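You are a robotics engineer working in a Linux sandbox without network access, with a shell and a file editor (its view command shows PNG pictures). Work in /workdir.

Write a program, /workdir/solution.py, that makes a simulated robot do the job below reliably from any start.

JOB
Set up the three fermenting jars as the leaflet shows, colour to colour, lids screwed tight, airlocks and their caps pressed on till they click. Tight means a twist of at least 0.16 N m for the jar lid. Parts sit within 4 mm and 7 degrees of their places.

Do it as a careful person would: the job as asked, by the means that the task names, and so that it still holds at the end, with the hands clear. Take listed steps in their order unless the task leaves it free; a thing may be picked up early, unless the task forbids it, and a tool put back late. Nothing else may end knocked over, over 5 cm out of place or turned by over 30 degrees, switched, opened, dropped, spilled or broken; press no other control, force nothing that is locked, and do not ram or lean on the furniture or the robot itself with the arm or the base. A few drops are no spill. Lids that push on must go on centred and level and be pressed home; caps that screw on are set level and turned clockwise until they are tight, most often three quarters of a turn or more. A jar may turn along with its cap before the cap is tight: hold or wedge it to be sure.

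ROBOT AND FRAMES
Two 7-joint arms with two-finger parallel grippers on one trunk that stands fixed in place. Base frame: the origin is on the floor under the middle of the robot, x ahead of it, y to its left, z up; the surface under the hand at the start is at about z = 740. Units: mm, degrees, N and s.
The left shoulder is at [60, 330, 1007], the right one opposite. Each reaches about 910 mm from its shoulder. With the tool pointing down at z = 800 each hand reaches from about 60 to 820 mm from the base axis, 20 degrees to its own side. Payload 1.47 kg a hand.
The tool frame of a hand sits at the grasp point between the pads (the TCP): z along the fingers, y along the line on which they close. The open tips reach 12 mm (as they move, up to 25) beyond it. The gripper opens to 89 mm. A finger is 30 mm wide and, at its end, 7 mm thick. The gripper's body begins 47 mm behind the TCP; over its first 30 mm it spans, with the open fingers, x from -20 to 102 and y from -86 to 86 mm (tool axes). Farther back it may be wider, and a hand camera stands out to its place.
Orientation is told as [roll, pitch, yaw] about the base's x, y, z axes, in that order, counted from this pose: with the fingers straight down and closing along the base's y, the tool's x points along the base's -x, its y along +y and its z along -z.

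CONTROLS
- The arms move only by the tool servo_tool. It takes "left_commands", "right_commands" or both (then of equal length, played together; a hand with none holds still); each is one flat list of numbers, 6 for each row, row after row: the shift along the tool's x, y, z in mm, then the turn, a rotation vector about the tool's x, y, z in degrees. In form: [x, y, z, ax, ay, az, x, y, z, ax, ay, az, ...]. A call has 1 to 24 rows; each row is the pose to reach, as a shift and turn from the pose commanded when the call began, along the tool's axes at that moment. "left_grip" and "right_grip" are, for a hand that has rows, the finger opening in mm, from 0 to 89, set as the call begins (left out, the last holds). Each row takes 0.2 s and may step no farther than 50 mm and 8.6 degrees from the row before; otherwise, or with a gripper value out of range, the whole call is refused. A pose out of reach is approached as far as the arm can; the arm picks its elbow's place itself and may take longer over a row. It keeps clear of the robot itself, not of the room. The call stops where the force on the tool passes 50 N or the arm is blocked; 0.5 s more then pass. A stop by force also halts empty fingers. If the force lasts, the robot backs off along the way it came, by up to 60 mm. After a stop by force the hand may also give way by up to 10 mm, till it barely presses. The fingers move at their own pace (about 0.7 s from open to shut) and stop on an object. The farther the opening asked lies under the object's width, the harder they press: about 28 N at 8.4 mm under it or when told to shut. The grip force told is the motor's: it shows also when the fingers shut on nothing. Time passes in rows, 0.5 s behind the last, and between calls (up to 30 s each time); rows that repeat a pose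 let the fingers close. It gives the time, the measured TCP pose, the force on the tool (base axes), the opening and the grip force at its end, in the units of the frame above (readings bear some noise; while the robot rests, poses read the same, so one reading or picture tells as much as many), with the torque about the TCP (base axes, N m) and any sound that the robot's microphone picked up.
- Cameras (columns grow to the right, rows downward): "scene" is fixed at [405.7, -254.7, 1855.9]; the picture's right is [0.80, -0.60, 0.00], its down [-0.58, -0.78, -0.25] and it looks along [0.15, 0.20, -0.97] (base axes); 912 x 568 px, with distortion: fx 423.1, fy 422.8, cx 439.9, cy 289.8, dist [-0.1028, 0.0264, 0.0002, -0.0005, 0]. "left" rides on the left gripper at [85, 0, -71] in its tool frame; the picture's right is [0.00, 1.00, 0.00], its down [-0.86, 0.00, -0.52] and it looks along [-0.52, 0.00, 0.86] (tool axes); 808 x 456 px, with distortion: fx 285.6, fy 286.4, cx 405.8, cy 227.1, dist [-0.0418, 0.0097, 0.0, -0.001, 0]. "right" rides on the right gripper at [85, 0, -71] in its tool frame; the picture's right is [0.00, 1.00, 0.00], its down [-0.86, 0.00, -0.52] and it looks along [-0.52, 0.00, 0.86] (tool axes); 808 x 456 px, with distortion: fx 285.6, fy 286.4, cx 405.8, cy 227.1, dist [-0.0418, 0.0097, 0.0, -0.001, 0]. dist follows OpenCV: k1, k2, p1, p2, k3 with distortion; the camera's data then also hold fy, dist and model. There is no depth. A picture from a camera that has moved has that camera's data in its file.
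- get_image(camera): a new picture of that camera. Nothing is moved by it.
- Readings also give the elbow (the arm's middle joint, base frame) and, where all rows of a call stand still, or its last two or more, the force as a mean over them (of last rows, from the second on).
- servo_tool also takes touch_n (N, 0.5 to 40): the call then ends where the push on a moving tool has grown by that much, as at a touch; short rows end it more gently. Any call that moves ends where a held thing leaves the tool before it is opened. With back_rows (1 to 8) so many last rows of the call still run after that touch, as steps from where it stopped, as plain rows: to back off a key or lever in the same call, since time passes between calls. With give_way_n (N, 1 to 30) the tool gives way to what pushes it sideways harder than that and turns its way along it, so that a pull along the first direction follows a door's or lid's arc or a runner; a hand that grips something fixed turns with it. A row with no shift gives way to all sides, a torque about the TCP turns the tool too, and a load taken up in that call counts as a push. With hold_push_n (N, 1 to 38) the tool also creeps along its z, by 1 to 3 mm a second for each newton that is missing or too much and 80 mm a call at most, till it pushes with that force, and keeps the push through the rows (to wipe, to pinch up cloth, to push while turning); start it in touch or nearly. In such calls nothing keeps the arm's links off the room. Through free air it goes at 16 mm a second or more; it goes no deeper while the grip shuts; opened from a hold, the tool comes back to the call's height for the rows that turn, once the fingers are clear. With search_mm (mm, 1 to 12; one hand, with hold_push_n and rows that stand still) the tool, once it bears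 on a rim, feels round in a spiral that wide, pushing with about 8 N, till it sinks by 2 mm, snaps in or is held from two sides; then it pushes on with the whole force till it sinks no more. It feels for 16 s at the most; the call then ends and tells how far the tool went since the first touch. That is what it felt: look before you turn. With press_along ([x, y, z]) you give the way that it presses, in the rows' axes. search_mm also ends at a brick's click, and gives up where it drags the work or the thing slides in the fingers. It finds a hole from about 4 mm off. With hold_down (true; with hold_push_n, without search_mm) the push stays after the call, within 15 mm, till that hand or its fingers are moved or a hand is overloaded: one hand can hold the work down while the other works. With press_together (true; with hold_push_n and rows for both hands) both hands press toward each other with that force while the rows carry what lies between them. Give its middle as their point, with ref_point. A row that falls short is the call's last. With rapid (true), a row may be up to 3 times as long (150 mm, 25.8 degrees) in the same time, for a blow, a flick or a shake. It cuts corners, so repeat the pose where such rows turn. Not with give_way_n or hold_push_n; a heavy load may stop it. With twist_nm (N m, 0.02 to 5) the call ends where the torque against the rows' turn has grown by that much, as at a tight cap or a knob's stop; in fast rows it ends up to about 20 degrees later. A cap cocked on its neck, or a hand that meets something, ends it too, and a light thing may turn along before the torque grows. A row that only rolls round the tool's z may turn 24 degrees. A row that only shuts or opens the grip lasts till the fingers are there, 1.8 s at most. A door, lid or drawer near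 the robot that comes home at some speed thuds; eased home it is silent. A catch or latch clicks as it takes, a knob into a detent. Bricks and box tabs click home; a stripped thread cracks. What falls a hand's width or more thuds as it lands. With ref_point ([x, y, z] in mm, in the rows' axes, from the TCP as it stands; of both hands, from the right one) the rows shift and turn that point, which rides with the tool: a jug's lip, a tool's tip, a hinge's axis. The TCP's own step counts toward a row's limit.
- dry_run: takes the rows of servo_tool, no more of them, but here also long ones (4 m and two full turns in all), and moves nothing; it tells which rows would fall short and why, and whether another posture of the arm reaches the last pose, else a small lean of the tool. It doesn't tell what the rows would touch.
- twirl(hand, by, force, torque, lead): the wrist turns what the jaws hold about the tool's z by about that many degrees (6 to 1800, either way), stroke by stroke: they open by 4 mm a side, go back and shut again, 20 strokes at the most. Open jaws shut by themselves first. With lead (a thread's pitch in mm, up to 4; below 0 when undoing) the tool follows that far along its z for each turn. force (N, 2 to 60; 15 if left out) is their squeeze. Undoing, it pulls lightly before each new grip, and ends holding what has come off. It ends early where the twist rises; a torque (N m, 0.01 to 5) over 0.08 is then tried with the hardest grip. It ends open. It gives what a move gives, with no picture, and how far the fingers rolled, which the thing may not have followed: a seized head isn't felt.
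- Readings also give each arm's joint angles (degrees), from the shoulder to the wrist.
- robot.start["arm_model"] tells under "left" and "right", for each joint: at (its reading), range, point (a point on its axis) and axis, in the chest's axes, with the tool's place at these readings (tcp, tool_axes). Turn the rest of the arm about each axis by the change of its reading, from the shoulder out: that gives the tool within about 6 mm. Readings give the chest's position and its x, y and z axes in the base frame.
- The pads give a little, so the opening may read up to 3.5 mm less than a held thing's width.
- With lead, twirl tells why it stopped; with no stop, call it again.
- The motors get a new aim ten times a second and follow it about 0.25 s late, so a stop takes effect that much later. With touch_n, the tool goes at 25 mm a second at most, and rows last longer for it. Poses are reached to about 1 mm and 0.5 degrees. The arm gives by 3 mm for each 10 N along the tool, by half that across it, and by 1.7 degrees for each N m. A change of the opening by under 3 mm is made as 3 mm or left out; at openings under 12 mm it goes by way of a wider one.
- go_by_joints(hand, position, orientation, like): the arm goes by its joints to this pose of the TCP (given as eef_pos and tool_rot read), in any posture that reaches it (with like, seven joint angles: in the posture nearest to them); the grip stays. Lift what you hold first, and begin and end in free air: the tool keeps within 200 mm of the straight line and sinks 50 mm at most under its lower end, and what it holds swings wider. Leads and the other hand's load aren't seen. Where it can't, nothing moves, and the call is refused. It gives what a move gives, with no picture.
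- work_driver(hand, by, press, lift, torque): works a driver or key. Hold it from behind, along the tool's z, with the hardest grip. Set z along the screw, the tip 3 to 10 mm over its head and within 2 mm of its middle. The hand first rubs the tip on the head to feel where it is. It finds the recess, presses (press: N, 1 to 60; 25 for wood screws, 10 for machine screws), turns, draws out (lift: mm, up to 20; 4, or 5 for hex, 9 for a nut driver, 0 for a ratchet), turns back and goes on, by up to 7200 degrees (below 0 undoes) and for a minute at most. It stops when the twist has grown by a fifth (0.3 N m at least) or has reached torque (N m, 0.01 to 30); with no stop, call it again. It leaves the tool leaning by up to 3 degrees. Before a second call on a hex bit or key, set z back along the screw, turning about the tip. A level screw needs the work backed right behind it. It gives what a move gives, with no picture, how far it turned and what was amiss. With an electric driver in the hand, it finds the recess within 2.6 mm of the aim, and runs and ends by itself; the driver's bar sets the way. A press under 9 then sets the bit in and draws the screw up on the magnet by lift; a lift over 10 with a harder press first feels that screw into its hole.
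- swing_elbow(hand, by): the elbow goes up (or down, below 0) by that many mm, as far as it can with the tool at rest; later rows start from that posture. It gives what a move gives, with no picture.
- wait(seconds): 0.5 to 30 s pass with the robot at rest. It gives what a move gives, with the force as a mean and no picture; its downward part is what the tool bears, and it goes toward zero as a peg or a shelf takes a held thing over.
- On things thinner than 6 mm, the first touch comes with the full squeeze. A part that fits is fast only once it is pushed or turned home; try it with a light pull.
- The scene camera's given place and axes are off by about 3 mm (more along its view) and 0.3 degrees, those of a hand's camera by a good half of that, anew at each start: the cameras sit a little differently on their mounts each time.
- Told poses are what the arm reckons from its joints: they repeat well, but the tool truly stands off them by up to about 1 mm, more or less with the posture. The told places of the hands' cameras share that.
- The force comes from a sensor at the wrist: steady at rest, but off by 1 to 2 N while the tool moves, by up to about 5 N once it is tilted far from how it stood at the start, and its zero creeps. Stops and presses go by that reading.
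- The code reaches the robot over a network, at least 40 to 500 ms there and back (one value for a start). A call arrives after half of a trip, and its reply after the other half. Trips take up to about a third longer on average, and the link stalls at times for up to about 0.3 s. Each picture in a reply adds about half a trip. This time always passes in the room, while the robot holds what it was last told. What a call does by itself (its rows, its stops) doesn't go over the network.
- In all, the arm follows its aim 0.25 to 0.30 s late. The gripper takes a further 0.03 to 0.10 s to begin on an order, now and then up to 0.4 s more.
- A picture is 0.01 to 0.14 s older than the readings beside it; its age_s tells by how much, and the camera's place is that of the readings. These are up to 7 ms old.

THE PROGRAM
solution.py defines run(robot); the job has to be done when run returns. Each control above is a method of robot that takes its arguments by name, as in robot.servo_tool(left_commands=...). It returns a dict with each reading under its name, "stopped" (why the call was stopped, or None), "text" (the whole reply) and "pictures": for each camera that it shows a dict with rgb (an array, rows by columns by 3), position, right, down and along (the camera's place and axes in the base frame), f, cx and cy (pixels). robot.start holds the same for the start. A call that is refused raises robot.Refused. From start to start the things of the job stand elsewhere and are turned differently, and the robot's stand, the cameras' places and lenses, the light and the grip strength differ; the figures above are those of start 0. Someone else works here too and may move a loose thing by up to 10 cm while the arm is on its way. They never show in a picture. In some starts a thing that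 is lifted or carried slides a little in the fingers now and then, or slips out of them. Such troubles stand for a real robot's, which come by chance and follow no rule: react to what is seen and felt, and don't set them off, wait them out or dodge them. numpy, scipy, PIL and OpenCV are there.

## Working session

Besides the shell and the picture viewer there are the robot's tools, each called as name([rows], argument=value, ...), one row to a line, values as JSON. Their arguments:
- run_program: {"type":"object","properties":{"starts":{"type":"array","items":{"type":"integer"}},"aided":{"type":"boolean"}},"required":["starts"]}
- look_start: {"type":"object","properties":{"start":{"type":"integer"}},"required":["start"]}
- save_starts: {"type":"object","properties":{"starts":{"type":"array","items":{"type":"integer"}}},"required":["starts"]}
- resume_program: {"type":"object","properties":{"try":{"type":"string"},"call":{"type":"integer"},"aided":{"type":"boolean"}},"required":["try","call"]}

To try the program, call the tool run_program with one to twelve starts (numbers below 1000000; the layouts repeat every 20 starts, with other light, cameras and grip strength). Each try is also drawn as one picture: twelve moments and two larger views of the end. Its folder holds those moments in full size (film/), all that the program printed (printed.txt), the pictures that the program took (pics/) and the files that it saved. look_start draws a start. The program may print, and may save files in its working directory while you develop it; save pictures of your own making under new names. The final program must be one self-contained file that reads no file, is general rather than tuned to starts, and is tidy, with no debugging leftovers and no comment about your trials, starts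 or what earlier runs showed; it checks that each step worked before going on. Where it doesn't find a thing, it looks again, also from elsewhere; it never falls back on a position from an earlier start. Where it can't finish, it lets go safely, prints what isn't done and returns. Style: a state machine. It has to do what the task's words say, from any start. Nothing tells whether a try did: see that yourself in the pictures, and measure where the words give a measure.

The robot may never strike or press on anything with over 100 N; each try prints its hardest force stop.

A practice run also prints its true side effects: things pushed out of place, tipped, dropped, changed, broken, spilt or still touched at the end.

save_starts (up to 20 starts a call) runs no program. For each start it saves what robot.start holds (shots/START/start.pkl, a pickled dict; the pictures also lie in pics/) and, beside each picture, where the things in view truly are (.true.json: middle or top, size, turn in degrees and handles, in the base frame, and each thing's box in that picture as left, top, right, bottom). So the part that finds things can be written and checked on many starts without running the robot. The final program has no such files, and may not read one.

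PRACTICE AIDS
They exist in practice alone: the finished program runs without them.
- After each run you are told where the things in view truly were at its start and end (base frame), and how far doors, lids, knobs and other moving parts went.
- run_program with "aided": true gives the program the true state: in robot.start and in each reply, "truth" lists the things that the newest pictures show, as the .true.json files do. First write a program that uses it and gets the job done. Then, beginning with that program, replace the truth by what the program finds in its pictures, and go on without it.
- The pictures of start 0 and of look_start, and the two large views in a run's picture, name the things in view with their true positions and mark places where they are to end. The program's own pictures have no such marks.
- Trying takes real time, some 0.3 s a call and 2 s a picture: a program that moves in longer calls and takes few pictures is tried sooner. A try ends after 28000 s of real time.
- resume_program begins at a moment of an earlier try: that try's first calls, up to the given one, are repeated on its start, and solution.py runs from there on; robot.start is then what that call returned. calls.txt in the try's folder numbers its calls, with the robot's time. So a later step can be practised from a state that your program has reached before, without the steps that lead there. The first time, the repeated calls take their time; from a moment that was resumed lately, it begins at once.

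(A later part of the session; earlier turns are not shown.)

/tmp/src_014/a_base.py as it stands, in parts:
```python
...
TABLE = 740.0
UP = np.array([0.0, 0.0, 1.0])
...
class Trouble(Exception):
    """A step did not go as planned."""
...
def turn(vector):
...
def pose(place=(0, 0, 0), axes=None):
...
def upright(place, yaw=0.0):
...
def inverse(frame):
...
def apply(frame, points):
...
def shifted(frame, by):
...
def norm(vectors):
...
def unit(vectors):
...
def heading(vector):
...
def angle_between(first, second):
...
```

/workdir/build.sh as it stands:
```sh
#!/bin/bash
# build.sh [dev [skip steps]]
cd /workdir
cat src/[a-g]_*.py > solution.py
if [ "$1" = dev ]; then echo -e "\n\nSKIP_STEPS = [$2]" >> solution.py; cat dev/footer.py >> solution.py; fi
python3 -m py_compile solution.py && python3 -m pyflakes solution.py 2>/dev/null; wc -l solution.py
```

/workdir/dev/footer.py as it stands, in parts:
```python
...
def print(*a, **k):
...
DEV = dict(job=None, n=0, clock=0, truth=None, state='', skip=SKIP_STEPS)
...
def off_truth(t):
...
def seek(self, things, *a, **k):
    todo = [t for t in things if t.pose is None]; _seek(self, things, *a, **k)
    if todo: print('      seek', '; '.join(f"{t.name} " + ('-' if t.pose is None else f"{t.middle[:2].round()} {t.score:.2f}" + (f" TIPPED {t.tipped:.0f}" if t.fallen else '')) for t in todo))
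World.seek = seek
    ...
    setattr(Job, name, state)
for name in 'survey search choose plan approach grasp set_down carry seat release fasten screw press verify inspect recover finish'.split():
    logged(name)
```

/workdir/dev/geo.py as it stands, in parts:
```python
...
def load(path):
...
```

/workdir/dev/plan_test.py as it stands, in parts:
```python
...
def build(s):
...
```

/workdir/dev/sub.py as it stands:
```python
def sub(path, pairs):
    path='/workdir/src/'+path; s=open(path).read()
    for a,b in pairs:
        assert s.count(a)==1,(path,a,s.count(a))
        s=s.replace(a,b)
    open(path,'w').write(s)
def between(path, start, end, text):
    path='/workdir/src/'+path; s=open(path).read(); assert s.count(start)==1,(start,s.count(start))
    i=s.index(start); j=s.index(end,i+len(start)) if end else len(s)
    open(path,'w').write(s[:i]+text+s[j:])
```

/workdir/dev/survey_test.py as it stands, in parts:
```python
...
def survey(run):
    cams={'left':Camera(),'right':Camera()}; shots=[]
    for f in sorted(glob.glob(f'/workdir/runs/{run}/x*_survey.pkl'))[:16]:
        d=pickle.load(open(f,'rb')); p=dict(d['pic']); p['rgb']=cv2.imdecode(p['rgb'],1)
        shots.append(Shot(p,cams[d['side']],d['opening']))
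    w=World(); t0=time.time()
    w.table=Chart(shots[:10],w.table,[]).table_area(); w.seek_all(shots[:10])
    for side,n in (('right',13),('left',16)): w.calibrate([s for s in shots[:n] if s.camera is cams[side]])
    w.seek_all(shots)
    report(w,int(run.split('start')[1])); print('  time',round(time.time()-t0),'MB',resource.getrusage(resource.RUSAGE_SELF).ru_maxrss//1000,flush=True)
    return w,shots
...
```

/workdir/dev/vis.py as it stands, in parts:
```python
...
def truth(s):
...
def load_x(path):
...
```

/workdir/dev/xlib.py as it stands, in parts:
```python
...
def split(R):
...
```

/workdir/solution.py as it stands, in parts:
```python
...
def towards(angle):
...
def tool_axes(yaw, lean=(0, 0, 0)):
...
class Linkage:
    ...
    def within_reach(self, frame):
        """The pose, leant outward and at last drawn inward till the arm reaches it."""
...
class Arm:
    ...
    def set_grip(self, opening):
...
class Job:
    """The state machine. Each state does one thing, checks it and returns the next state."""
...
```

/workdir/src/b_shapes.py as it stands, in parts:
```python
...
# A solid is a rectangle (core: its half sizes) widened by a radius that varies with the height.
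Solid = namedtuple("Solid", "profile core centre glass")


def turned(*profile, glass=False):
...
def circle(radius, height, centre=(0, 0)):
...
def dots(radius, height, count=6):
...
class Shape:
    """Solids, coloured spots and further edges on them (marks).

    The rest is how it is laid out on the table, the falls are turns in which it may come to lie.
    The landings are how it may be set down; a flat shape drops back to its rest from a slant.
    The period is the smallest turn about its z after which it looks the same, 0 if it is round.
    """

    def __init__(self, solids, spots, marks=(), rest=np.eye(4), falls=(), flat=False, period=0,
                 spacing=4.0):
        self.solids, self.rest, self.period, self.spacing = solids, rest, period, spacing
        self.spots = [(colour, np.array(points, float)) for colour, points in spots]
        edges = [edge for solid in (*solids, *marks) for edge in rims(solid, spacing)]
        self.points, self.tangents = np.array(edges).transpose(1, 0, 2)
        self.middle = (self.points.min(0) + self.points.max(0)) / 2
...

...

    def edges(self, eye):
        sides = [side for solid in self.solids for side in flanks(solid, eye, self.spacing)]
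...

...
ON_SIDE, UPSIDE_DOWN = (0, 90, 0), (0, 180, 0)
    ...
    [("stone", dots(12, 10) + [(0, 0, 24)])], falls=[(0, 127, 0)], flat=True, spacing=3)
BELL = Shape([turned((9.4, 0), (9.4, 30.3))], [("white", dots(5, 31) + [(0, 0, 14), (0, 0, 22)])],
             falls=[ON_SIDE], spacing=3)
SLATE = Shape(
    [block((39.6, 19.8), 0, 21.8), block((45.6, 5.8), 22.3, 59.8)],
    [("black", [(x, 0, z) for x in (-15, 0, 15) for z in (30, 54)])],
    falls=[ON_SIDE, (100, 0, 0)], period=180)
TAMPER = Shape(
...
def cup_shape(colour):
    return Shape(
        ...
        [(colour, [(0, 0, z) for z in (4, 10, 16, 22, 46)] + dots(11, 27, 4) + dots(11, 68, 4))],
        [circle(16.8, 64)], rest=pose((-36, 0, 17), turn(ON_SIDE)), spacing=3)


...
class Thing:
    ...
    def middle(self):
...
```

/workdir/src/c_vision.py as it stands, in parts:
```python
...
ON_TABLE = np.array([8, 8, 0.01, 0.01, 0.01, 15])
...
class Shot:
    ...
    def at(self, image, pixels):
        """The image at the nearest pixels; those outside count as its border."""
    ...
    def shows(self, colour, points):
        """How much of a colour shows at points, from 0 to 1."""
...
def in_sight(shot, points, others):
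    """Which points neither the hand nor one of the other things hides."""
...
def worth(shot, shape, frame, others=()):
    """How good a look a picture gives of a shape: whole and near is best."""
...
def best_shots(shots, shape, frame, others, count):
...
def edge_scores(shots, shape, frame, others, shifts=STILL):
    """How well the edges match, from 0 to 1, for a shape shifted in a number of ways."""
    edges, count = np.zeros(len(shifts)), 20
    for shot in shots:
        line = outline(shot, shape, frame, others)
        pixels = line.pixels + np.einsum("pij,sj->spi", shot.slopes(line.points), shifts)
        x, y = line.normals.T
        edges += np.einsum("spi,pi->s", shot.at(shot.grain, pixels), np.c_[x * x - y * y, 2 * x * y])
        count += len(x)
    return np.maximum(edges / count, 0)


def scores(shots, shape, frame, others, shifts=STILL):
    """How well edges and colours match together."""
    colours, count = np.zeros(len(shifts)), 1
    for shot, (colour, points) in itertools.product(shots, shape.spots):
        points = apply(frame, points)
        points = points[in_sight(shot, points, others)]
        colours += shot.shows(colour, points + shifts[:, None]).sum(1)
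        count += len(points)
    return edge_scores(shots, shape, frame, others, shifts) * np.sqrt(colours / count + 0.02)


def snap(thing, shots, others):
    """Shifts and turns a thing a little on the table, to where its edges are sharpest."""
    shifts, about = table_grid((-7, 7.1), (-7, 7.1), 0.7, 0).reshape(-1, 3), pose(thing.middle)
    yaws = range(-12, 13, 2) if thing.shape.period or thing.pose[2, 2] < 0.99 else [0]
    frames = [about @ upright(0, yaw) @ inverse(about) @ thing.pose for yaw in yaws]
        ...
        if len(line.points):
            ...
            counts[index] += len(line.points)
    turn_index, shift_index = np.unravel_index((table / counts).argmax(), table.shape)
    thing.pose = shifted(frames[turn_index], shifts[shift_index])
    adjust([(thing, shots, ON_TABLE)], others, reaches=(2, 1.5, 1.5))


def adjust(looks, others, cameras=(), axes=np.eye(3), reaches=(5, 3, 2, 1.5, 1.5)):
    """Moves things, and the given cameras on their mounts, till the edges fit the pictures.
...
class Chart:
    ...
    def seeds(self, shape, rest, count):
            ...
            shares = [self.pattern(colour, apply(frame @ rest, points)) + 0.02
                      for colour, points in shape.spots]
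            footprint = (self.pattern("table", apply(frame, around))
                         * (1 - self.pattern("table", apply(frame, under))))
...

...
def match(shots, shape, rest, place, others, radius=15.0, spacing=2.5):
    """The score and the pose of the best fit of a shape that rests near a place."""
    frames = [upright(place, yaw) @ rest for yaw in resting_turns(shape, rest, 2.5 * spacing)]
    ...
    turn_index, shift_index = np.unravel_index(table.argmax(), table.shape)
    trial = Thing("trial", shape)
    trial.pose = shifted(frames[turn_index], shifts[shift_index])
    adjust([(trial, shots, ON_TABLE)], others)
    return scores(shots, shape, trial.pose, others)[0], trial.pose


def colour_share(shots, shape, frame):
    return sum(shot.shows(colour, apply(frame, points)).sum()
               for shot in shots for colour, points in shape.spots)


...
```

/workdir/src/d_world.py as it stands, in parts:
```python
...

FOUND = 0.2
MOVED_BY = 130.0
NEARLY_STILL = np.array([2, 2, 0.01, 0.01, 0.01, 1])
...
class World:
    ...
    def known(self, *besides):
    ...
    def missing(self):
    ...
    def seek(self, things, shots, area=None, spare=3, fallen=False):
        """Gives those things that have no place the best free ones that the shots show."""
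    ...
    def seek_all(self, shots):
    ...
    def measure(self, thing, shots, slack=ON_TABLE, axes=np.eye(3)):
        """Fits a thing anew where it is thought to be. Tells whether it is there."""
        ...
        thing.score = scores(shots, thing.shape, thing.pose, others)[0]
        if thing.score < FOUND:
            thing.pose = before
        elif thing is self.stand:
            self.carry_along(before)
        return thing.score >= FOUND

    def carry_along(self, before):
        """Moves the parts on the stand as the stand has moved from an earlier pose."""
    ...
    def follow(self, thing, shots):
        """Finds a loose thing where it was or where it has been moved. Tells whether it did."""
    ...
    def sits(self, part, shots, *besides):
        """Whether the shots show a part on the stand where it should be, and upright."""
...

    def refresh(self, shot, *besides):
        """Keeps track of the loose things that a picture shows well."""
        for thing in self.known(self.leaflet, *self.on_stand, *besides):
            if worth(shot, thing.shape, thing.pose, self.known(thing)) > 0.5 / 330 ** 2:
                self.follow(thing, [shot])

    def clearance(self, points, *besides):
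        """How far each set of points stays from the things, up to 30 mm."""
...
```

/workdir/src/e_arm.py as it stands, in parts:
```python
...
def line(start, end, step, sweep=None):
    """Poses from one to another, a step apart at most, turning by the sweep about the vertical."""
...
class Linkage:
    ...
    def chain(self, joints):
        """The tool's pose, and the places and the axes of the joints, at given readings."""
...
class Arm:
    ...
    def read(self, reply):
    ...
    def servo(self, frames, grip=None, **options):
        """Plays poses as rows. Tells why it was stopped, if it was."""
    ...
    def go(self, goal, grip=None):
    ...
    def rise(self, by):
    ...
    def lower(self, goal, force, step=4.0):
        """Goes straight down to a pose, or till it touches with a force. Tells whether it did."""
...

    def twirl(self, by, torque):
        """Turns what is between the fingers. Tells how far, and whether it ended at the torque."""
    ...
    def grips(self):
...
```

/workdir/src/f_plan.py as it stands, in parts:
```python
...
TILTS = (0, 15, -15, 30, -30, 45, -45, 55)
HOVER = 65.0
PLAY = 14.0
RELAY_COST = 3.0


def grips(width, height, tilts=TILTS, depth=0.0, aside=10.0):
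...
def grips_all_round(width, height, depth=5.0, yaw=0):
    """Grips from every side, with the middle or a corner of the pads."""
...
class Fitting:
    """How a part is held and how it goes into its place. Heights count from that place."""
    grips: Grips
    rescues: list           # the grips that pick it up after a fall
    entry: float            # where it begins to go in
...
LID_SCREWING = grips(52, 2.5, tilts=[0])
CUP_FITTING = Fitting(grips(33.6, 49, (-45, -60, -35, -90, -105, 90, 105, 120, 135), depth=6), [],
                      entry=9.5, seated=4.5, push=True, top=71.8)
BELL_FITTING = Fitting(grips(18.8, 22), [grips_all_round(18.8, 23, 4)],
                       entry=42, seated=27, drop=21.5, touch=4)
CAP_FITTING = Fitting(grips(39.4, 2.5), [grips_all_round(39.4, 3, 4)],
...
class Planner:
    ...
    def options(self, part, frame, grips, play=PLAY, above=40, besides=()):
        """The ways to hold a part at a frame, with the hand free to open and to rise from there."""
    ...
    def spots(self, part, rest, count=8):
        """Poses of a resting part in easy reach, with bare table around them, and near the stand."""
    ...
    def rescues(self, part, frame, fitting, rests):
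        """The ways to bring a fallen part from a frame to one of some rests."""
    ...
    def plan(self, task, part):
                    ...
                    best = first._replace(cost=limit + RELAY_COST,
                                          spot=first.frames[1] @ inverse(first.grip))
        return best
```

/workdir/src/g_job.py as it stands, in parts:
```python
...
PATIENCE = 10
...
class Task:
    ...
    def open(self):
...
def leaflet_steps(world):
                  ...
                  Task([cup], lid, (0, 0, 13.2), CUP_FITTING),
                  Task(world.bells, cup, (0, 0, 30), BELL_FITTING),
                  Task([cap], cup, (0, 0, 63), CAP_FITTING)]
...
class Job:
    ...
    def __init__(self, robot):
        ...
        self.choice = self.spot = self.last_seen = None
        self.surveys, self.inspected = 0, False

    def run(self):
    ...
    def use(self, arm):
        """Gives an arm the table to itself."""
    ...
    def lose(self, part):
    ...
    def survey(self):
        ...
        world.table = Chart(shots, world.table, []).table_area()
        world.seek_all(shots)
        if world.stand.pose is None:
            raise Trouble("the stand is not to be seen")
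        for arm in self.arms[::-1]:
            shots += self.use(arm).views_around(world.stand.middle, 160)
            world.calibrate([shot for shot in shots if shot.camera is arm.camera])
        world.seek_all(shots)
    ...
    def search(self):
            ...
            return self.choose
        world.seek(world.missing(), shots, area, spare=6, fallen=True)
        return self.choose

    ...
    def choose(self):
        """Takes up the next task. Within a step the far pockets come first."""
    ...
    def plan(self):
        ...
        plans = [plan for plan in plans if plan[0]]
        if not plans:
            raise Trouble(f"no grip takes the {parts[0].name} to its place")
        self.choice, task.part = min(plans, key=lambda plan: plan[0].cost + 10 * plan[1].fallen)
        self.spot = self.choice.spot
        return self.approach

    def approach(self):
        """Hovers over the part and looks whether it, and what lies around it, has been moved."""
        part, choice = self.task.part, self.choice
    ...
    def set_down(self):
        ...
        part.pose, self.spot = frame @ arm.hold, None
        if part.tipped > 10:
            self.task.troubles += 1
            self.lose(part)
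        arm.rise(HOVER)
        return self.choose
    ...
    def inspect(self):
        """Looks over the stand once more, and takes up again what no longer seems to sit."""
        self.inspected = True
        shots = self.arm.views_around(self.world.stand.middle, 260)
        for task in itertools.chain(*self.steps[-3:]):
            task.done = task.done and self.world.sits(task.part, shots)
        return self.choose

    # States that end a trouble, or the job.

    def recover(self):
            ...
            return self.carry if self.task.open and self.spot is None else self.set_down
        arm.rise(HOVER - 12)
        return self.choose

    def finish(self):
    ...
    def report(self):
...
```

```bash
cd /workdir; export OMP_NUM_THREADS=1; python3 - <<'E'
exec(open('dev/sub.py').read())
sub('b_shapes.py',[
('''    """Solids, coloured spots and further edges on them (marks).

''','''    """Solids, coloured spots and further edges on them (marks).

    Spots may name the range of elevations (as sines) from which they show.
'''),
("""        self.spots = [(colour, np.array(points, float)) for colour, points in spots]
""","""        self.spots = [Spots(colour, np.array(points, float), *sines) for colour, points, *sines in spots]
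"""),
("""    def edges(self, eye):""","""    def spots_from(self, direction):
        return [spots[:2] for spots in self.spots if spots.low <= unit(direction)[2] <= spots.high]

    def edges(self, eye):"""),
("""Solid = namedtuple("Solid", "profile core centre glass")
""","""Solid = namedtuple("Solid", "profile core centre glass")
Spots = namedtuple("Spots", "colour points low high", defaults=[-2, 2])
"""),
("""BELL = Shape([turned((9.4, 0), (9.4, 30.3))], [("white", dots(5, 31) + [(0, 0, 14), (0, 0, 22)])],
             falls=[ON_SIDE], spacing=3)
""","""BELL = Shape(
    [turned((9.4, 0), (9.4, 30.3))],
    [("white", dots(5, 31), 0.5), ("white", [(0, 0, z) for z in range(5, 26, 4)], -0.7, 0.7),
     ("white", dots(8, 0), -2, -0.7), ("black", dots(2.5, 0, 4), -2, -0.25)],
    [circle(6.3, 0)], falls=[ON_SIDE, UPSIDE_DOWN], spacing=3)
"""),
("rest=pose((-36, 0, 17), turn(ON_SIDE)), spacing=3)","rest=pose((-36, 0, 17), turn(ON_SIDE)), falls=[UPSIDE_DOWN], spacing=3)"),
])
sub('c_vision.py',[
("""    for shot, (colour, points) in itertools.product(shots, shape.spots):
        points = apply(frame, points)
        points = points[in_sight(shot, points, others)]
        colours += shot.shows(colour, points + shifts[:, None]).sum(1)
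        count += len(points)
""","""    for shot in shots:
        for colour, points in shape.spots_from(apply(inverse(frame), shot.place) - shape.middle):
            points = apply(frame, points)
            points = points[in_sight(shot, points, others)]
            colours += shot.shows(colour, points + shifts[:, None]).sum(1)
            count += len(points)
"""),
("for colour, points in shape.spots]\n","for colour, points in shape.spots_from(rest[2, :3])]\n"),
("for shot in shots for colour, points in shape.spots)","for shot in shots for colour, points in shape.spots_from(frame[2, :3]))"),
])
sub('d_world.py',[
("""        if thing.score < FOUND:
            thing.pose = before
        elif thing is self.stand:
            self.carry_along(before)
        return thing.score >= FOUND
""","""        found = thing.score > FOUND or edge_scores(shots, thing.shape, thing.pose, others)[0] > SHARP
        if not found:
            thing.pose = before
        elif thing is self.stand:
            self.carry_along(before)
        return found
"""),
("FOUND = 0.2\n","FOUND = 0.2     # the least score of a thing that is there\nSHARP = 0.45    # the edge score that tells so even where glare hides its colour\n"),
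("""    def refresh(self, shot, *besides):
        \"\"\"Keeps track of the loose things that a picture shows well.\"\"\"
        for thing in self.known(self.leaflet, *self.on_stand, *besides):
            if worth(shot, thing.shape, thing.pose, self.known(thing)) > 0.5 / 330 ** 2:
                self.follow(thing, [shot])
""","""    def shows_well(self, shot, thing):
        return worth(shot, thing.shape, thing.pose, self.known(thing)) > 0.5 / 330 ** 2

    def refresh(self, shot, *besides):
        \"\"\"Keeps track of the loose things that a picture shows well.\"\"\"
        for thing in self.known(self.leaflet, *self.on_stand, *besides):
            if self.shows_well(shot, thing):
                self.follow(thing, [shot])

    def review(self, shots, area):
        \"\"\"Forgets the loose parts that no longer show, and seeks the missing ones, fallen or not.\"\"\"
        for part in self.known(self.leaflet, self.stand, self.rack, *self.on_stand):
            good = [shot for shot in shots if self.shows_well(shot, part)]
            if len(good) > 1 and not self.measure(part, good):
                part.pose = None
        self.seek(self.missing(), shots, area, spare=6, fallen=True)
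"""),
])
sub('e_arm.py',[
("""    def twirl(self, by, torque):""","""    def drag(self, by):
        \"\"\"Draws what lies under the fingertips along the table.\"\"\"
        frames = line(self.aim, shifted(self.aim, by), 2)
        self.servo([self.aim] * 4 + frames + frames[-1:] * 3, hold_push_n=4,
                   press_along=(-self.aim[2, :3]).tolist())
        self.aim = self.at

    def twirl(self, by, torque):"""),
])
sub('f_plan.py',[
("""CUP_FITTING = Fitting(grips(33.6, 49, (-45, -60, -35, -90, -105, 90, 105, 120, 135), depth=6), [],
                      entry""","""CUP_FITTING = Fitting(grips(33.6, 49, (-45, -60, -35, -90, -105, 90, 105, 120, 135), depth=6),
                      [grips_all_round(33.6, height, 6) for height in (49, 33, 65)],
                      entry"""),
("    rescues: list           # the grips that pick it up after a fall","    rescues: list           # the grips that pick it up after a fall, or out of a corner"),
("RELAY_COST = 3.0\n","RELAY_COST = 3.0\nDRAG = 26.0\n"),
("""                                          spot=first.frames[1] @ inverse(first.grip))
        return best
""","""                                          spot=first.frames[1] @ inverse(first.grip))
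        if best is None and np.isfinite(end.costs).any():
            return next(self.rescues(part, part.pose, task.fitting, [part.shape.rest]), None)
        return best

    def drag(self, part):
        \"\"\"Fingertips on top of a part, and the shift that draws it farthest from other things.\"\"\"
        points = apply(part.pose, part.shape.points)
        top = points[points[:, 2] > points[:, 2].max() - 1.5]
        top = np.r_[top[:, :2].mean(0), top[:, 2].max()]
        shifts = np.array(dots(DRAG, 0, 24))
        room = self.world.clearance(points + shifts[:, None], part)
        room += self.world.clearance(points + shifts[:, None] / 3, part)
        room -= 0.1 * norm(top + shifts - self.world.stand.middle)
        shift, tips = shifts[room.argmax()], grips(2, 0, TILTS[:7], aside=15)
        frame = upright(top - 0.2 * shift, heading(shift))
        start, end = (self.options(part, shifted(frame, by), tips, 0, 20) for by in (0, shift))
        return self.choose(start._replace(costs=start.costs + end.costs)), shift
"""),
])
sub('g_job.py',[
("        world.seek(world.missing(), shots, area, spare=6, fallen=True)\n","        world.review(shots, area)\n        self.reviewed = True\n"),
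("        self.surveys, self.inspected = 0, False\n","        self.surveys, self.reviewed, self.inspected = 0, False, False\n"),
("""        if not plans:
            raise Trouble(f"no grip takes the {parts[0].name} to its place")
""","""        if not plans:
            task.part = parts[task.troubles % len(parts)]
            if self.reviewed:
                return self.drag
            self.lose(task.part)
            return self.choose
        self.reviewed = False
"""),
("""    def approach(self):
""","""    def drag(self):
        \"\"\"Draws a part that no grip can take away from what is next to it.\"\"\"
        part, self.reviewed = self.task.part, False
        choice, shift = self.planner.drag(part)
        if choice is None:
            raise Trouble(f"no hand gets at the {part.name}")
        arm, frame = self.use(choice.arm), choice.frames[0]
        arm.go(shifted(frame, UP * 20), choice.width)
        self.lose(part)
        if arm.lower(shifted(frame, -6 * UP), 3, step=2):
            arm.drag(shift)
        arm.rise(HOVER)
        self.task.troubles += 1
        return self.choose

    def approach(self):
"""),
("""        if part.tipped > 10:
            self.task.troubles += 1
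            self.lose(part)
""","""        if part.tipped > 10 or self.choice.width != self.task.fitting.grips.width or self.righting:
            self.task.troubles += 1
            self.lose(part)
"""),
("""        self.spot = self.choice.spot
""","""        self.spot, self.righting = self.choice.spot, task.part.fallen
"""),
("""        for task in itertools.chain(*self.steps[-3:]):
            task.done = task.done and self.world.sits(task.part, shots)
""","""        for task in itertools.chain(*self.steps[-3:]):
            task.done = task.done and self.world.sits(task.part, shots)
        for task in itertools.chain(*self.steps):
            task.troubles, task.searches = min(task.troubles, PATIENCE // 2), 0
"""),
('''        """Looks over the stand once more, and takes up again what no longer seems to sit."""''','''        """Looks over the stand once more, and takes up again what is not done or no longer sits."""'''),
("""        arm.rise(HOVER - 12)
        return self.choose
""","""        if arm.at[2, 3] < TABLE + 220:
            arm.rise(HOVER - 12)
        return self.choose
"""),
])
sub('g_job.py',[("        if part.tipped > 10 or self.choice.width != self.task.fitting.grips.width or self.righting:","        if part.tipped > 10 or self.righting:"),
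("        self.surveys, self.reviewed, self.inspected = 0, False, False\n","        self.righting = self.reviewed = self.inspected = False\n        self.surveys = 0\n")])
s=open('dev/footer.py').read()
s=s.replace("choose plan approach","choose plan drag approach")
s=s.replace("""f"{t.middle[:2].round()} {t.score:.2f}" + (f" TIPPED {t.tipped:.0f}" if t.fallen else '')) for""","""f"{t.middle[:2].round()} {t.score:.2f}" + (f" TIPPED {t.tipped:.0f}" if t.fallen else '') + (off_truth(t) if DEV['state'] == 'search' else '')) for""")
open('dev/footer.py','w').write(s)
E
./build.sh dev; cat > /tmp/b2.py <<'E'
exec(open('/workdir/dev/vis.py').read())
def t(run,ns,c):
    L=[load_x(f'/workdir/runs/{run}/x{n:03d}') for n in ns]; w=L[0][1]; shots=[l[0] for l in L]; c=np.array(c)
    others=[o for o in w.known() if norm(o.middle-c)>15]
    for rest in (BELL.rest,*BELL.falls):
        s,f=match(shots,BELL,rest,np.r_[c[:2],740],others); print(run,ns,round(angle_between(rest[2,:3],UP)),round(s,2),f[:3,2])
        if abs(rest[2,2])<.1:
            g=pose(apply(f,BELL.middle))@upright(0,180)@pose(-apply(f,BELL.middle))@f; print('   flipped',scores(shots,BELL,g,others).round(2))
t('015_start6',[75,76,77],(504,-272,749)); t('015_start6',[86],(541,-1,755)); t('015_start6',[81],(666,-472,755))
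for run in ('015_start6','014_start7','014_start3','015_start12'):
    for f in sorted(glob.glob(f'/workdir/runs/{run}/x*_verify.pkl')):
        if pickle.load(open(f,'rb'))['part'] in (15,16,17):
            shot,w,d=load_x(f); print(w.sits(d['part'],[shot],d['support']),round(d['part'].score,2),end='; ')
E
python3 /tmp/b2.py; python3 dev/survey_test.py 015_start13 014_start10 015_start11 2>&1 | cut -c1-520
```

```text
2063 solution.py
015_start6 [75, 76, 77] 0 0.14 [ 0. -0.  1.]
015_start6 [75, 76, 77] 90 0.42 [ 0.94 -0.34 -0.  ]
   flipped [0.46]
015_start6 [75, 76, 77] 180 0.1 [-0. -0. -1.]
015_start6 [86] 0 0.26 [-0.  0.  1.]
015_start6 [86] 90 0.12 [-0.88 -0.47  0.  ]
   flipped [0.1]
015_start6 [86] 180 0.55 [ 0. -0. -1.]
015_start6 [81] 0 0.41 [-0.  0.  1.]
015_start6 [81] 90 0.16 [-0.05  1.   -0.  ]
   flipped [0.13]
015_start6 [81] 180 0.36 [ 0. -0. -1.]
True 0.21; True 0.24; True 0.15; False 0.14; True 0.16; True 0.24; True 0.19; True 0.22; True 0.29; True 0.21; True 0.21; True 0.19; True 0.27; True 0.2; 13 leaflet:0.00@924,-162 stand:0.61/1.2 rack:0.38@726,-405 cabbage jar:0.47/2.0 beetroot jar:0.44/1.9 carrot jar:0.45/2.2 weight:0.62/1.7 weight:0.61/1.3 weight:0.46/1.5 green lid:0.63/1.9 purple lid:0.61/1.1 orange lid:0.50@773,147 green airlock:0.35/1.4 purple airlock:0.32@373,-364 orange airlock:0.30@484,-399 bell:0.51/2.7 bell:0.48/1.2 bell:0.45/1.2 green cap:0.62/1.3 purple cap:0.67@618,-433 orange cap:0.58@597,-276 slate:0.36/1.5 tamper:0.36/1.4
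  time 16 MB 352
10 leaflet:0.00@918,50 stand:0.59/0.1 rack:0.48@726,-255 cabbage jar:0.28/2.6 beetroot jar:0.32/6.5 carrot jar:0.40/2.4 weight:0.54/7.6 weight:0.54/0.8 weight:0.46/0.7 green lid:0.49/0.5 purple lid:0.65/1.1 orange lid:0.57@758,463 green airlock:0.35/1.2 purple airlock:0.36@787,-85 orange airlock:0.32@456,-97 bell:0.55/0.6 bell:0.51/0.9 bell:0.48/0.8 green cap:0.66/1.1 purple cap:0.67@656,-383 orange cap:0.62@491,-267 slate:0.52/0.8 tamper:0.44/1.0 !!unmatched beetroot jar [548.0, 243.0, 778.0] !!unmatched pickling 
  time 15 MB 353
11 leaflet:0.00@969,-43 stand:0.77/1.3 rack:0.55@775,-405 cabbage jar:0.31/1.9 beetroot jar:0.40/0.6 carrot jar:0.34/0.3 weight:0.63/1.1 weight:0.55/1.1 weight:0.50/3.0 green lid:0.60/0.2 purple lid:0.61/1.5 orange lid:0.58@714,192 green airlock:0.33/0.8 purple airlock:0.30@632,-314 orange airlock:0.32@867,-337 bell:0.43/1.2 bell:0.40/1.2 bell:0.38/1.9 green cap:0.63/1.8 purple cap:0.69@805,-35 orange cap:0.69@659,-531 slate:0.52/1.8 tamper:0.47/2.5
  time 16 MB 356
```

```bash
cd /workdir; export OMP_NUM_THREADS=1; python3 - <<'E'
exec(open('dev/sub.py').read())
sub('b_shapes.py',[("""[("white", dots(5, 31), 0.5), ("white", [(0, 0, z) for z in range(5, 26, 4)], -0.7, 0.7),
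     ("white", dots(8, 0), -2, -0.7), ("black", dots(2.5, 0, 4), -2, -0.25)],""","""[("white", dots(3.5, 31), 0.5), ("white", [(0, 0, z) for z in range(5, 26, 4)], -0.7, 0.7),
     ("white", dots(8, 0, 3), -2, -0.7), ("black", dots(2.5, 0, 9), -2, -0.25)],""")])
sub('c_vision.py',[("""    trial = Thing("trial", shape)
    trial.pose = shifted(frames[turn_index], shifts[shift_index])
    adjust([(trial, shots, ON_TABLE)], others)
    return scores(shots, shape, trial.pose, others)[0], trial.pose
""","""    trial, fits = Thing("trial", shape), []
    trial.pose = shifted(frames[turn_index], shifts[shift_index])
    for _ in range(1 if abs(rest[2, 2]) > 0.99 else 2):
        adjust([(trial, shots, ON_TABLE)], others)
        fits.append((scores(shots, shape, trial.pose, others)[0], trial.pose))
        trial.pose = upright(trial.middle, 180) @ pose(-trial.middle) @ trial.pose
    return max(fits, key=lambda fit: fit[0])
"""),
('''"""The score and the pose of the best fit of a shape that rests near a place."""''','''"""The score and the pose of the best fit of a shape that rests near a place, either way round."""''')])
sub('f_plan.py',[("entry=42, seated=27, drop=21.5, touch=4","entry=38.5, seated=23.5, drop=18, touch=4")])
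sub('g_job.py',[("(0, 0, 30), BELL","(0, 0, 33.5), BELL"),
("""        world.seek_all(shots)
        return self.choose
""","""        world.seek_all(shots)
        for part in world.known(world.leaflet, world.stand):
            others = world.known(part)
            snap(part, best_shots(shots, part.shape, part.pose, others, 2), others)
        return self.choose
""")])
s=open('dev/survey_test.py').read()
s=s.replace("    report(w,int(run.split('start')[1]));","""    T=truth(int(run.split('start')[1]))
    def errs(): return np.array([min(norm(t.middle[:2]-q['centre'][:2]) for q in T) for t in w.known(w.leaflet,w.stand)])
    a=errs()
    for part in w.known(w.leaflet, w.stand):
        others = w.known(part); snap(part, best_shots(shots, part.shape, part.pose, others, 2), others)
    b=errs(); k=np.minimum(a,b)<15; print(run,'before',np.sort(a[k])[-3:],a[k].mean().round(2),'after',np.sort(b[k])[-3:],b[k].mean().round(2),'missing',[t.name for t in w.missing()],'low',[(t.name,round(t.score,2)) for t in w.known(w.leaflet) if t.score<0.27],end='')
    pass;""")
open('dev/survey_test.py','w').write(s)
E
sed -i "s/shot,w,d=load_x(f); print(w.sits/shot,w,d=load_x(f); d['part'].pose[2,3]+=3.5; print(w.sits/" /tmp/b2.py; python3 /tmp/b2.py; echo; python3 dev/survey_test.py 015_start13 014_start10 015_start11 015_start12 015_start14 015_start6 014_start1 014_start3 014_start4 014_start5 014_start7 014_start8 014_start9 2>&1 | cut -c1-320
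```

```text
015_start6 [75, 76, 77] 0 0.15 [ 0. -0.  1.]
015_start6 [75, 76, 77] 90 0.46 [-0.94  0.34 -0.  ]
   flipped [0.38]
015_start6 [75, 76, 77] 180 0.07 [-0. -0. -1.]
015_start6 [86] 0 0.07 [-0.  0.  1.]
015_start6 [86] 90 0.14 [-0.88 -0.47  0.  ]
   flipped [0.1]
015_start6 [86] 180 0.56 [ 0. -0. -1.]
015_start6 [81] 0 0.41 [-0.  0.  1.]
015_start6 [81] 90 0.16 [-0.05  1.   -0.  ]
   flipped [0.13]
015_start6 [81] 180 0.24 [ 0. -0. -1.]
True 0.23; True 0.25; True 0.19; True 0.18; True 0.21; True 0.22; True 0.24; True 0.23; True 0.34; True 0.26; True 0.24; True 0.22; True 0.26; True 0.26; 
015_start13 before [1.96 2.21 2.92] 1.63 after [1.66 1.84 1.95] 1.42 missing [] low []  time 18 MB 352
014_start10 before [2.63 6.53 7.51] 1.92 after [1.11 1.21 1.25] 0.79 missing [] low []  time 18 MB 355
015_start11 before [1.89 2.52 3.  ] 1.39 after [1.26 1.28 1.56] 0.87 missing [] low []  time 17 MB 357
015_start12 before [1.23 1.25 2.6 ] 0.96 after [1.26 1.29 1.33] 0.73 missing [] low [('green airlock', np.float64(0.23)), ('orange airlock', np.float64(0.24))]  time 17 MB 358
015_start14 before [1.46 1.46 1.86] 1.15 after [1.26 1.42 1.46] 0.93 missing [] low []  time 16 MB 358
015_start6 before [1.83 2.41 3.27] 1.21 after [1.45 1.54 1.71] 1.0 missing [] low []  time 17 MB 358
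014_start1 before [1.14 1.24 2.25] 0.81 after [1.27 1.36 1.71] 0.84 missing [] low []  time 18 MB 358
014_start3 before [1.62 1.84 2.7 ] 1.23 after [2.49 3.03 3.15] 1.36 missing [] low []  time 16 MB 358
014_start4 before [2.22 2.36 2.59] 1.71 after [1.68 1.76 2.16] 1.28 missing [] low [('orange airlock', np.float64(0.24)), ('bell', np.float64(0.22))]  time 20 MB 358
014_start5 before [1.84 2.46 2.64] 1.43 after [1.75 1.76 2.61] 1.34 missing [] low []  time 17 MB 358
014_start7 before [1.29 1.36 1.57] 0.8 after [1.07 1.13 1.39] 0.74 missing [] low []  time 17 MB 358
014_start8 before [1.41 1.52 1.78] 0.97 after [1.04 1.24 1.41] 0.77 missing [] low []  time 16 MB 358
014_start9 before [1.02 3.56 3.87] 0.95 after [0.77 1.01 1.05] 0.51 missing [] low []  time 16 MB 358
```

```bash
cd /workdir; export OMP_NUM_THREADS=1; python3 - <<'E'
exec(open('dev/sub.py').read())
sub('c_vision.py',[("yaws = range(-12, 13, 2) if thing.shape.period or thing.pose[2, 2] < 0.99 else [0]","yaws = sorted(range(-12, 13, 2), key=abs) if thing.shape.period or thing.pose[2, 2] < 0.99 else [0]"),
("    turn_index, shift_index = np.unravel_index((table / counts).argmax(), table.shape)\n","    table = table / counts - 0.001 * norm(shifts)\n    turn_index, shift_index = np.unravel_index(table.argmax(), table.shape)\n")])
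E
cat > dev/drops.py <<'E'


# ---- drop practice
ROUNDS = 3
_survey, _carry, _plan = Job.survey, Job.carry, Job.plan
def survey(self):
    r = _survey(self)
    DEV['rng'] = rng = np.random.default_rng(int(self.world.stand.middle[0] * 100))
    fake = {self.world.stand: self.world.stand}
    tasks = []
    for step in self.steps:
        for t in step:
            t.support = fake[t.support]; t.after = None
            for p in t.parts:
                fake[p] = Thing(p.name, p.shape); fake[p].pose = t.goal
        t = step[rng.integers(len(step))]
        t.parts = [t.parts[rng.integers(len(t.parts))]]; t.left, t.t0 = ROUNDS, 0; t.dragged = 0
        tasks.append([t])
    self.steps = [tasks[i] for i in KINDS]; self.inspected = True
    return r
def carry(self):
    arm, task, rng = self.arm, self.task, DEV['rng']
    if task.left < ROUNDS: builtins.print(f"ok {task.part.name[-7:]} {DEV['clock'] - task.t0:.0f}s t{task.troubles}")
    print(f"## regained {task.part.name} after {DEV['clock'] - task.t0:.0f} troubles {task.troubles}")
    task.troubles = 0
    if task.left == 0:
        task.done = True
        return self.set_down
    task.left -= 1; task.dragged = 0
    spots = [s for s in itertools.islice(self.planner.spots(task.part, task.part.shape.rest), 60) if s[1, 3] * arm.sign > -100]
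    place = (spots[rng.integers(len(spots))][:3, 3] if spots else arm.at[:3, 3]) * (1, 1, 0) + UP * (TABLE + rng.uniform(150, 230))
    lean = rng.uniform(0, 55) * towards(heading(place - arm.linkage.shoulder) - 90 + rng.uniform(-50, 50))
    yaw = heading(place - arm.linkage.shoulder) + 180 + rng.uniform(-70, 70)
    arm.go(arm.linkage.within_reach(pose(place, tool_axes(yaw, lean))))
    arm.set_grip(arm.opening + 25)
    task.t0 = DEV['clock']
    self.robot.wait(seconds=3)
    print(f"## dropped {task.part.name} at {task.part.middle} tipped {task.part.tipped:.0f}")
    return self.recover
def plan(self):
    task = self.task; part = task.parts[0]
    if DRAGS and part.pose is not None and task.left < ROUNDS and not task.dragged and DEV['rng'].random() < DRAGS:
        task.dragged, task.part = 1, part
        print(f"## drag {part.name} from {part.middle} tipped {part.tipped:.0f} by {self.planner.drag(part)[1]}")
        return self.drag
    return _plan(self)
Job.survey, Job.carry, Job.plan = survey, carry, plan
E
cat > dev/droptest.sh <<'E'
#!/bin/bash
cd /workdir; ./build.sh dev; echo -e "KINDS = [$1]\nDRAGS = $2" >> solution.py; cat dev/drops.py >> solution.py
sed -i "s/    if str(a\[0\]).startswith(('Trouble', 'Not done'))/    if str(a[0]).startswith('Not done')/" solution.py; python3 -m py_compile solution.py
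E
chmod +x dev/droptest.sh; dev/droptest.sh 5,2,1,4,3,6,7,0 0.3
```

```text
2070 solution.py
```

run_program(starts=[0,9], aided=true)

```text
start 0: the program crashed; ended at 121 s after 50 calls; force stops 0; side effects: none; picture: runs/016_start0/film.png
truly, at the start (base frame, mm): jar stand middle [620.0, -50.0, 755.0], turned -99.0 degrees; cabbage jar middle [674.0, 202.0, 778.0], turned 33.0 degrees; pickling weight middle [445.0, 96.0, 752.0], turned 11.0 degrees; airlock bell middle [882.0, -367.0, 755.0], turned -69.0 degrees; beetroot jar middle [691.0, 446.0, 778.0], turned -64.0 degrees; pickling weight middle [430.0, -23.0, 752.0], turned 109.0 degrees; airlock bell middle [616.0, -413.0, 755.0], turned -128.0 degrees; carrot jar middle [758.0, -1.0, 778.0], turned -42.0 degrees; pickling weight middle [558.0, 293.0, 752.0], turned -50.0 degrees; airlock bell middle [664.0, -436.0, 755.0], turned 3.0 degrees; wooden tamper middle [753.0, -96.0, 799.0], turned -30.0 degrees; date slate middle [775.0, 145.0, 770.0], turned 38.0 degrees; jar lid middle [502.0, 183.0, 751.0], turned -68.0 degrees; airlock cup middle [462.0, -120.0, 757.0], turned 176.0 degrees; airlock cap middle [471.0, -298.0, 746.0], turned 0.0 degrees; jar lid middle [825.0, 307.0, 751.0], turned 68.0 degrees
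truly, at the end (base frame, mm): jar stand middle [620.0, -50.0, 755.0], turned -99.0 degrees; cabbage jar middle [674.0, 202.0, 778.0], turned 33.0 degrees; pickling weight middle [445.0, 96.0, 752.0], turned 11.0 degrees; airlock bell middle [882.0, -367.0, 755.0], turned -69.0 degrees; beetroot jar middle [691.0, 446.0, 778.0], turned -64.0 degrees; pickling weight middle [430.0, -23.0, 752.0], turned 109.0 degrees; airlock bell middle [616.0, -413.0, 755.0], turned -128.0 degrees; carrot jar middle [758.0, -1.0, 778.0], turned -42.0 degrees; pickling weight middle [558.0, 293.0, 752.0], turned -50.0 degrees; airlock bell middle [664.0, -436.0, 755.0], turned 3.0 degrees; wooden tamper middle [753.0, -96.0, 799.0], turned -30.0 degrees; date slate middle [775.0, 145.0, 770.0], turned 38.0 degrees; jar lid middle [502.0, 183.0, 751.0], turned -68.0 degrees; airlock cup middle [462.0, -120.0, 757.0], turned 176.0 degrees; airlock cap middle [471.0, -298.0, 746.0], turned 0.0 degrees; jar lid middle [825.0, 307.0, 751.0], turned 68.0 degrees
Traceback (most recent call last):
  File "solution.py", line 1961, in run
    Job(robot).run()
    ~~~~~~~~~~~~~~^^
  File "solution.py", line 1613, in run
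    state = state()
  File "solution.py", line 2056, in state
    r = old(self); task = self.task
  File "solution.py", line 1760, in approach
    shot = arm.look()
  File "solution.py", line 1993, in look
    part=w.things.index(task.part) if task and task.part else None, support=w.things.index(task.support) if task else None,
                                                                            ~~~~~~~~~~~~~~^^^^^^^^^^^^^^
ValueError: <<run_path>.Thing object at 0x7fa407d1b700> is not in list

start 9: the program crashed; ended at 133 s after 50 calls; force stops 0; side effects: none; picture: runs/016_start9/film.png
truly, at the start (base frame, mm): jar stand middle [468.0, -25.0, 755.0], turned 0.0 degrees; cabbage jar middle [534.0, 293.0, 778.0], turned 144.0 degrees; pickling weight middle [795.0, 375.0, 752.0], turned -159.0 degrees; airlock bell middle [396.0, -206.0, 755.0], turned 42.0 degrees; beetroot jar middle [737.0, 110.0, 778.0], turned -70.0 degrees; pickling weight middle [642.0, 145.0, 752.0], turned 139.0 degrees; airlock bell middle [535.0, -247.0, 755.0], turned 105.0 degrees; carrot jar middle [894.0, 243.0, 778.0], turned -42.0 degrees; pickling weight middle [400.0, 350.0, 752.0], turned -27.0 degrees; airlock bell middle [519.0, -293.0, 755.0], turned -54.0 degrees; wooden tamper middle [794.0, -314.0, 799.0], turned -39.0 degrees; date slate middle [634.0, -294.0, 770.0], turned -21.0 degrees; jar lid middle [668.0, 434.0, 751.0], turned -34.0 degrees; airlock cup middle [514.0, -149.0, 757.0], turned 104.0 degrees; airlock cap middle [617.0, -462.0, 746.0], turned 22.0 degrees; jar lid middle [512.0, 94.0, 751.0], turned -105.0 degrees
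truly, at the end (base frame, mm): jar stand middle [468.0, -25.0, 755.0], turned 0.0 degrees; cabbage jar middle [534.0, 293.0, 778.0], turned 144.0 degrees; pickling weight middle [795.0, 375.0, 752.0], turned -159.0 degrees; airlock bell middle [396.0, -206.0, 755.0], turned 42.0 degrees; beetroot jar middle [737.0, 110.0, 778.0], turned -70.0 degrees; pickling weight middle [642.0, 145.0, 752.0], turned 139.0 degrees; airlock bell middle [535.0, -247.0, 755.0], turned 105.0 degrees; carrot jar middle [894.0, 243.0, 778.0], turned -42.0 degrees; pickling weight middle [400.0, 350.0, 752.0], turned -27.0 degrees; airlock bell middle [519.0, -293.0, 755.0], turned -54.0 degrees; wooden tamper middle [794.0, -314.0, 799.0], turned -39.0 degrees; date slate middle [634.0, -294.0, 770.0], turned -21.0 degrees; jar lid middle [668.0, 434.0, 751.0], turned -34.0 degrees; airlock cup middle [514.0, -149.0, 757.0], turned 104.0 degrees; airlock cap middle [617.0, -462.0, 746.0], turned 22.0 degrees; jar lid middle [512.0, 94.0, 751.0], turned -105.0 degrees
Traceback (most recent call last):
  File "solution.py", line 1961, in run
    Job(robot).run()
    ~~~~~~~~~~~~~~^^
  File "solution.py", line 1613, in run
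    state = state()
  File "solution.py", line 2056, in state
    r = old(self); task = self.task
  File "solution.py", line 1760, in approach
    shot = arm.look()
  File "solution.py", line 1993, in look
    part=w.things.index(task.part) if task and task.part else None, support=w.things.index(task.support) if task else None,
                                                                            ~~~~~~~~~~~~~~^^^^^^^^^^^^^^
ValueError: <<run_path>.Thing object at 0x7fb1cde27690> is not in list
```

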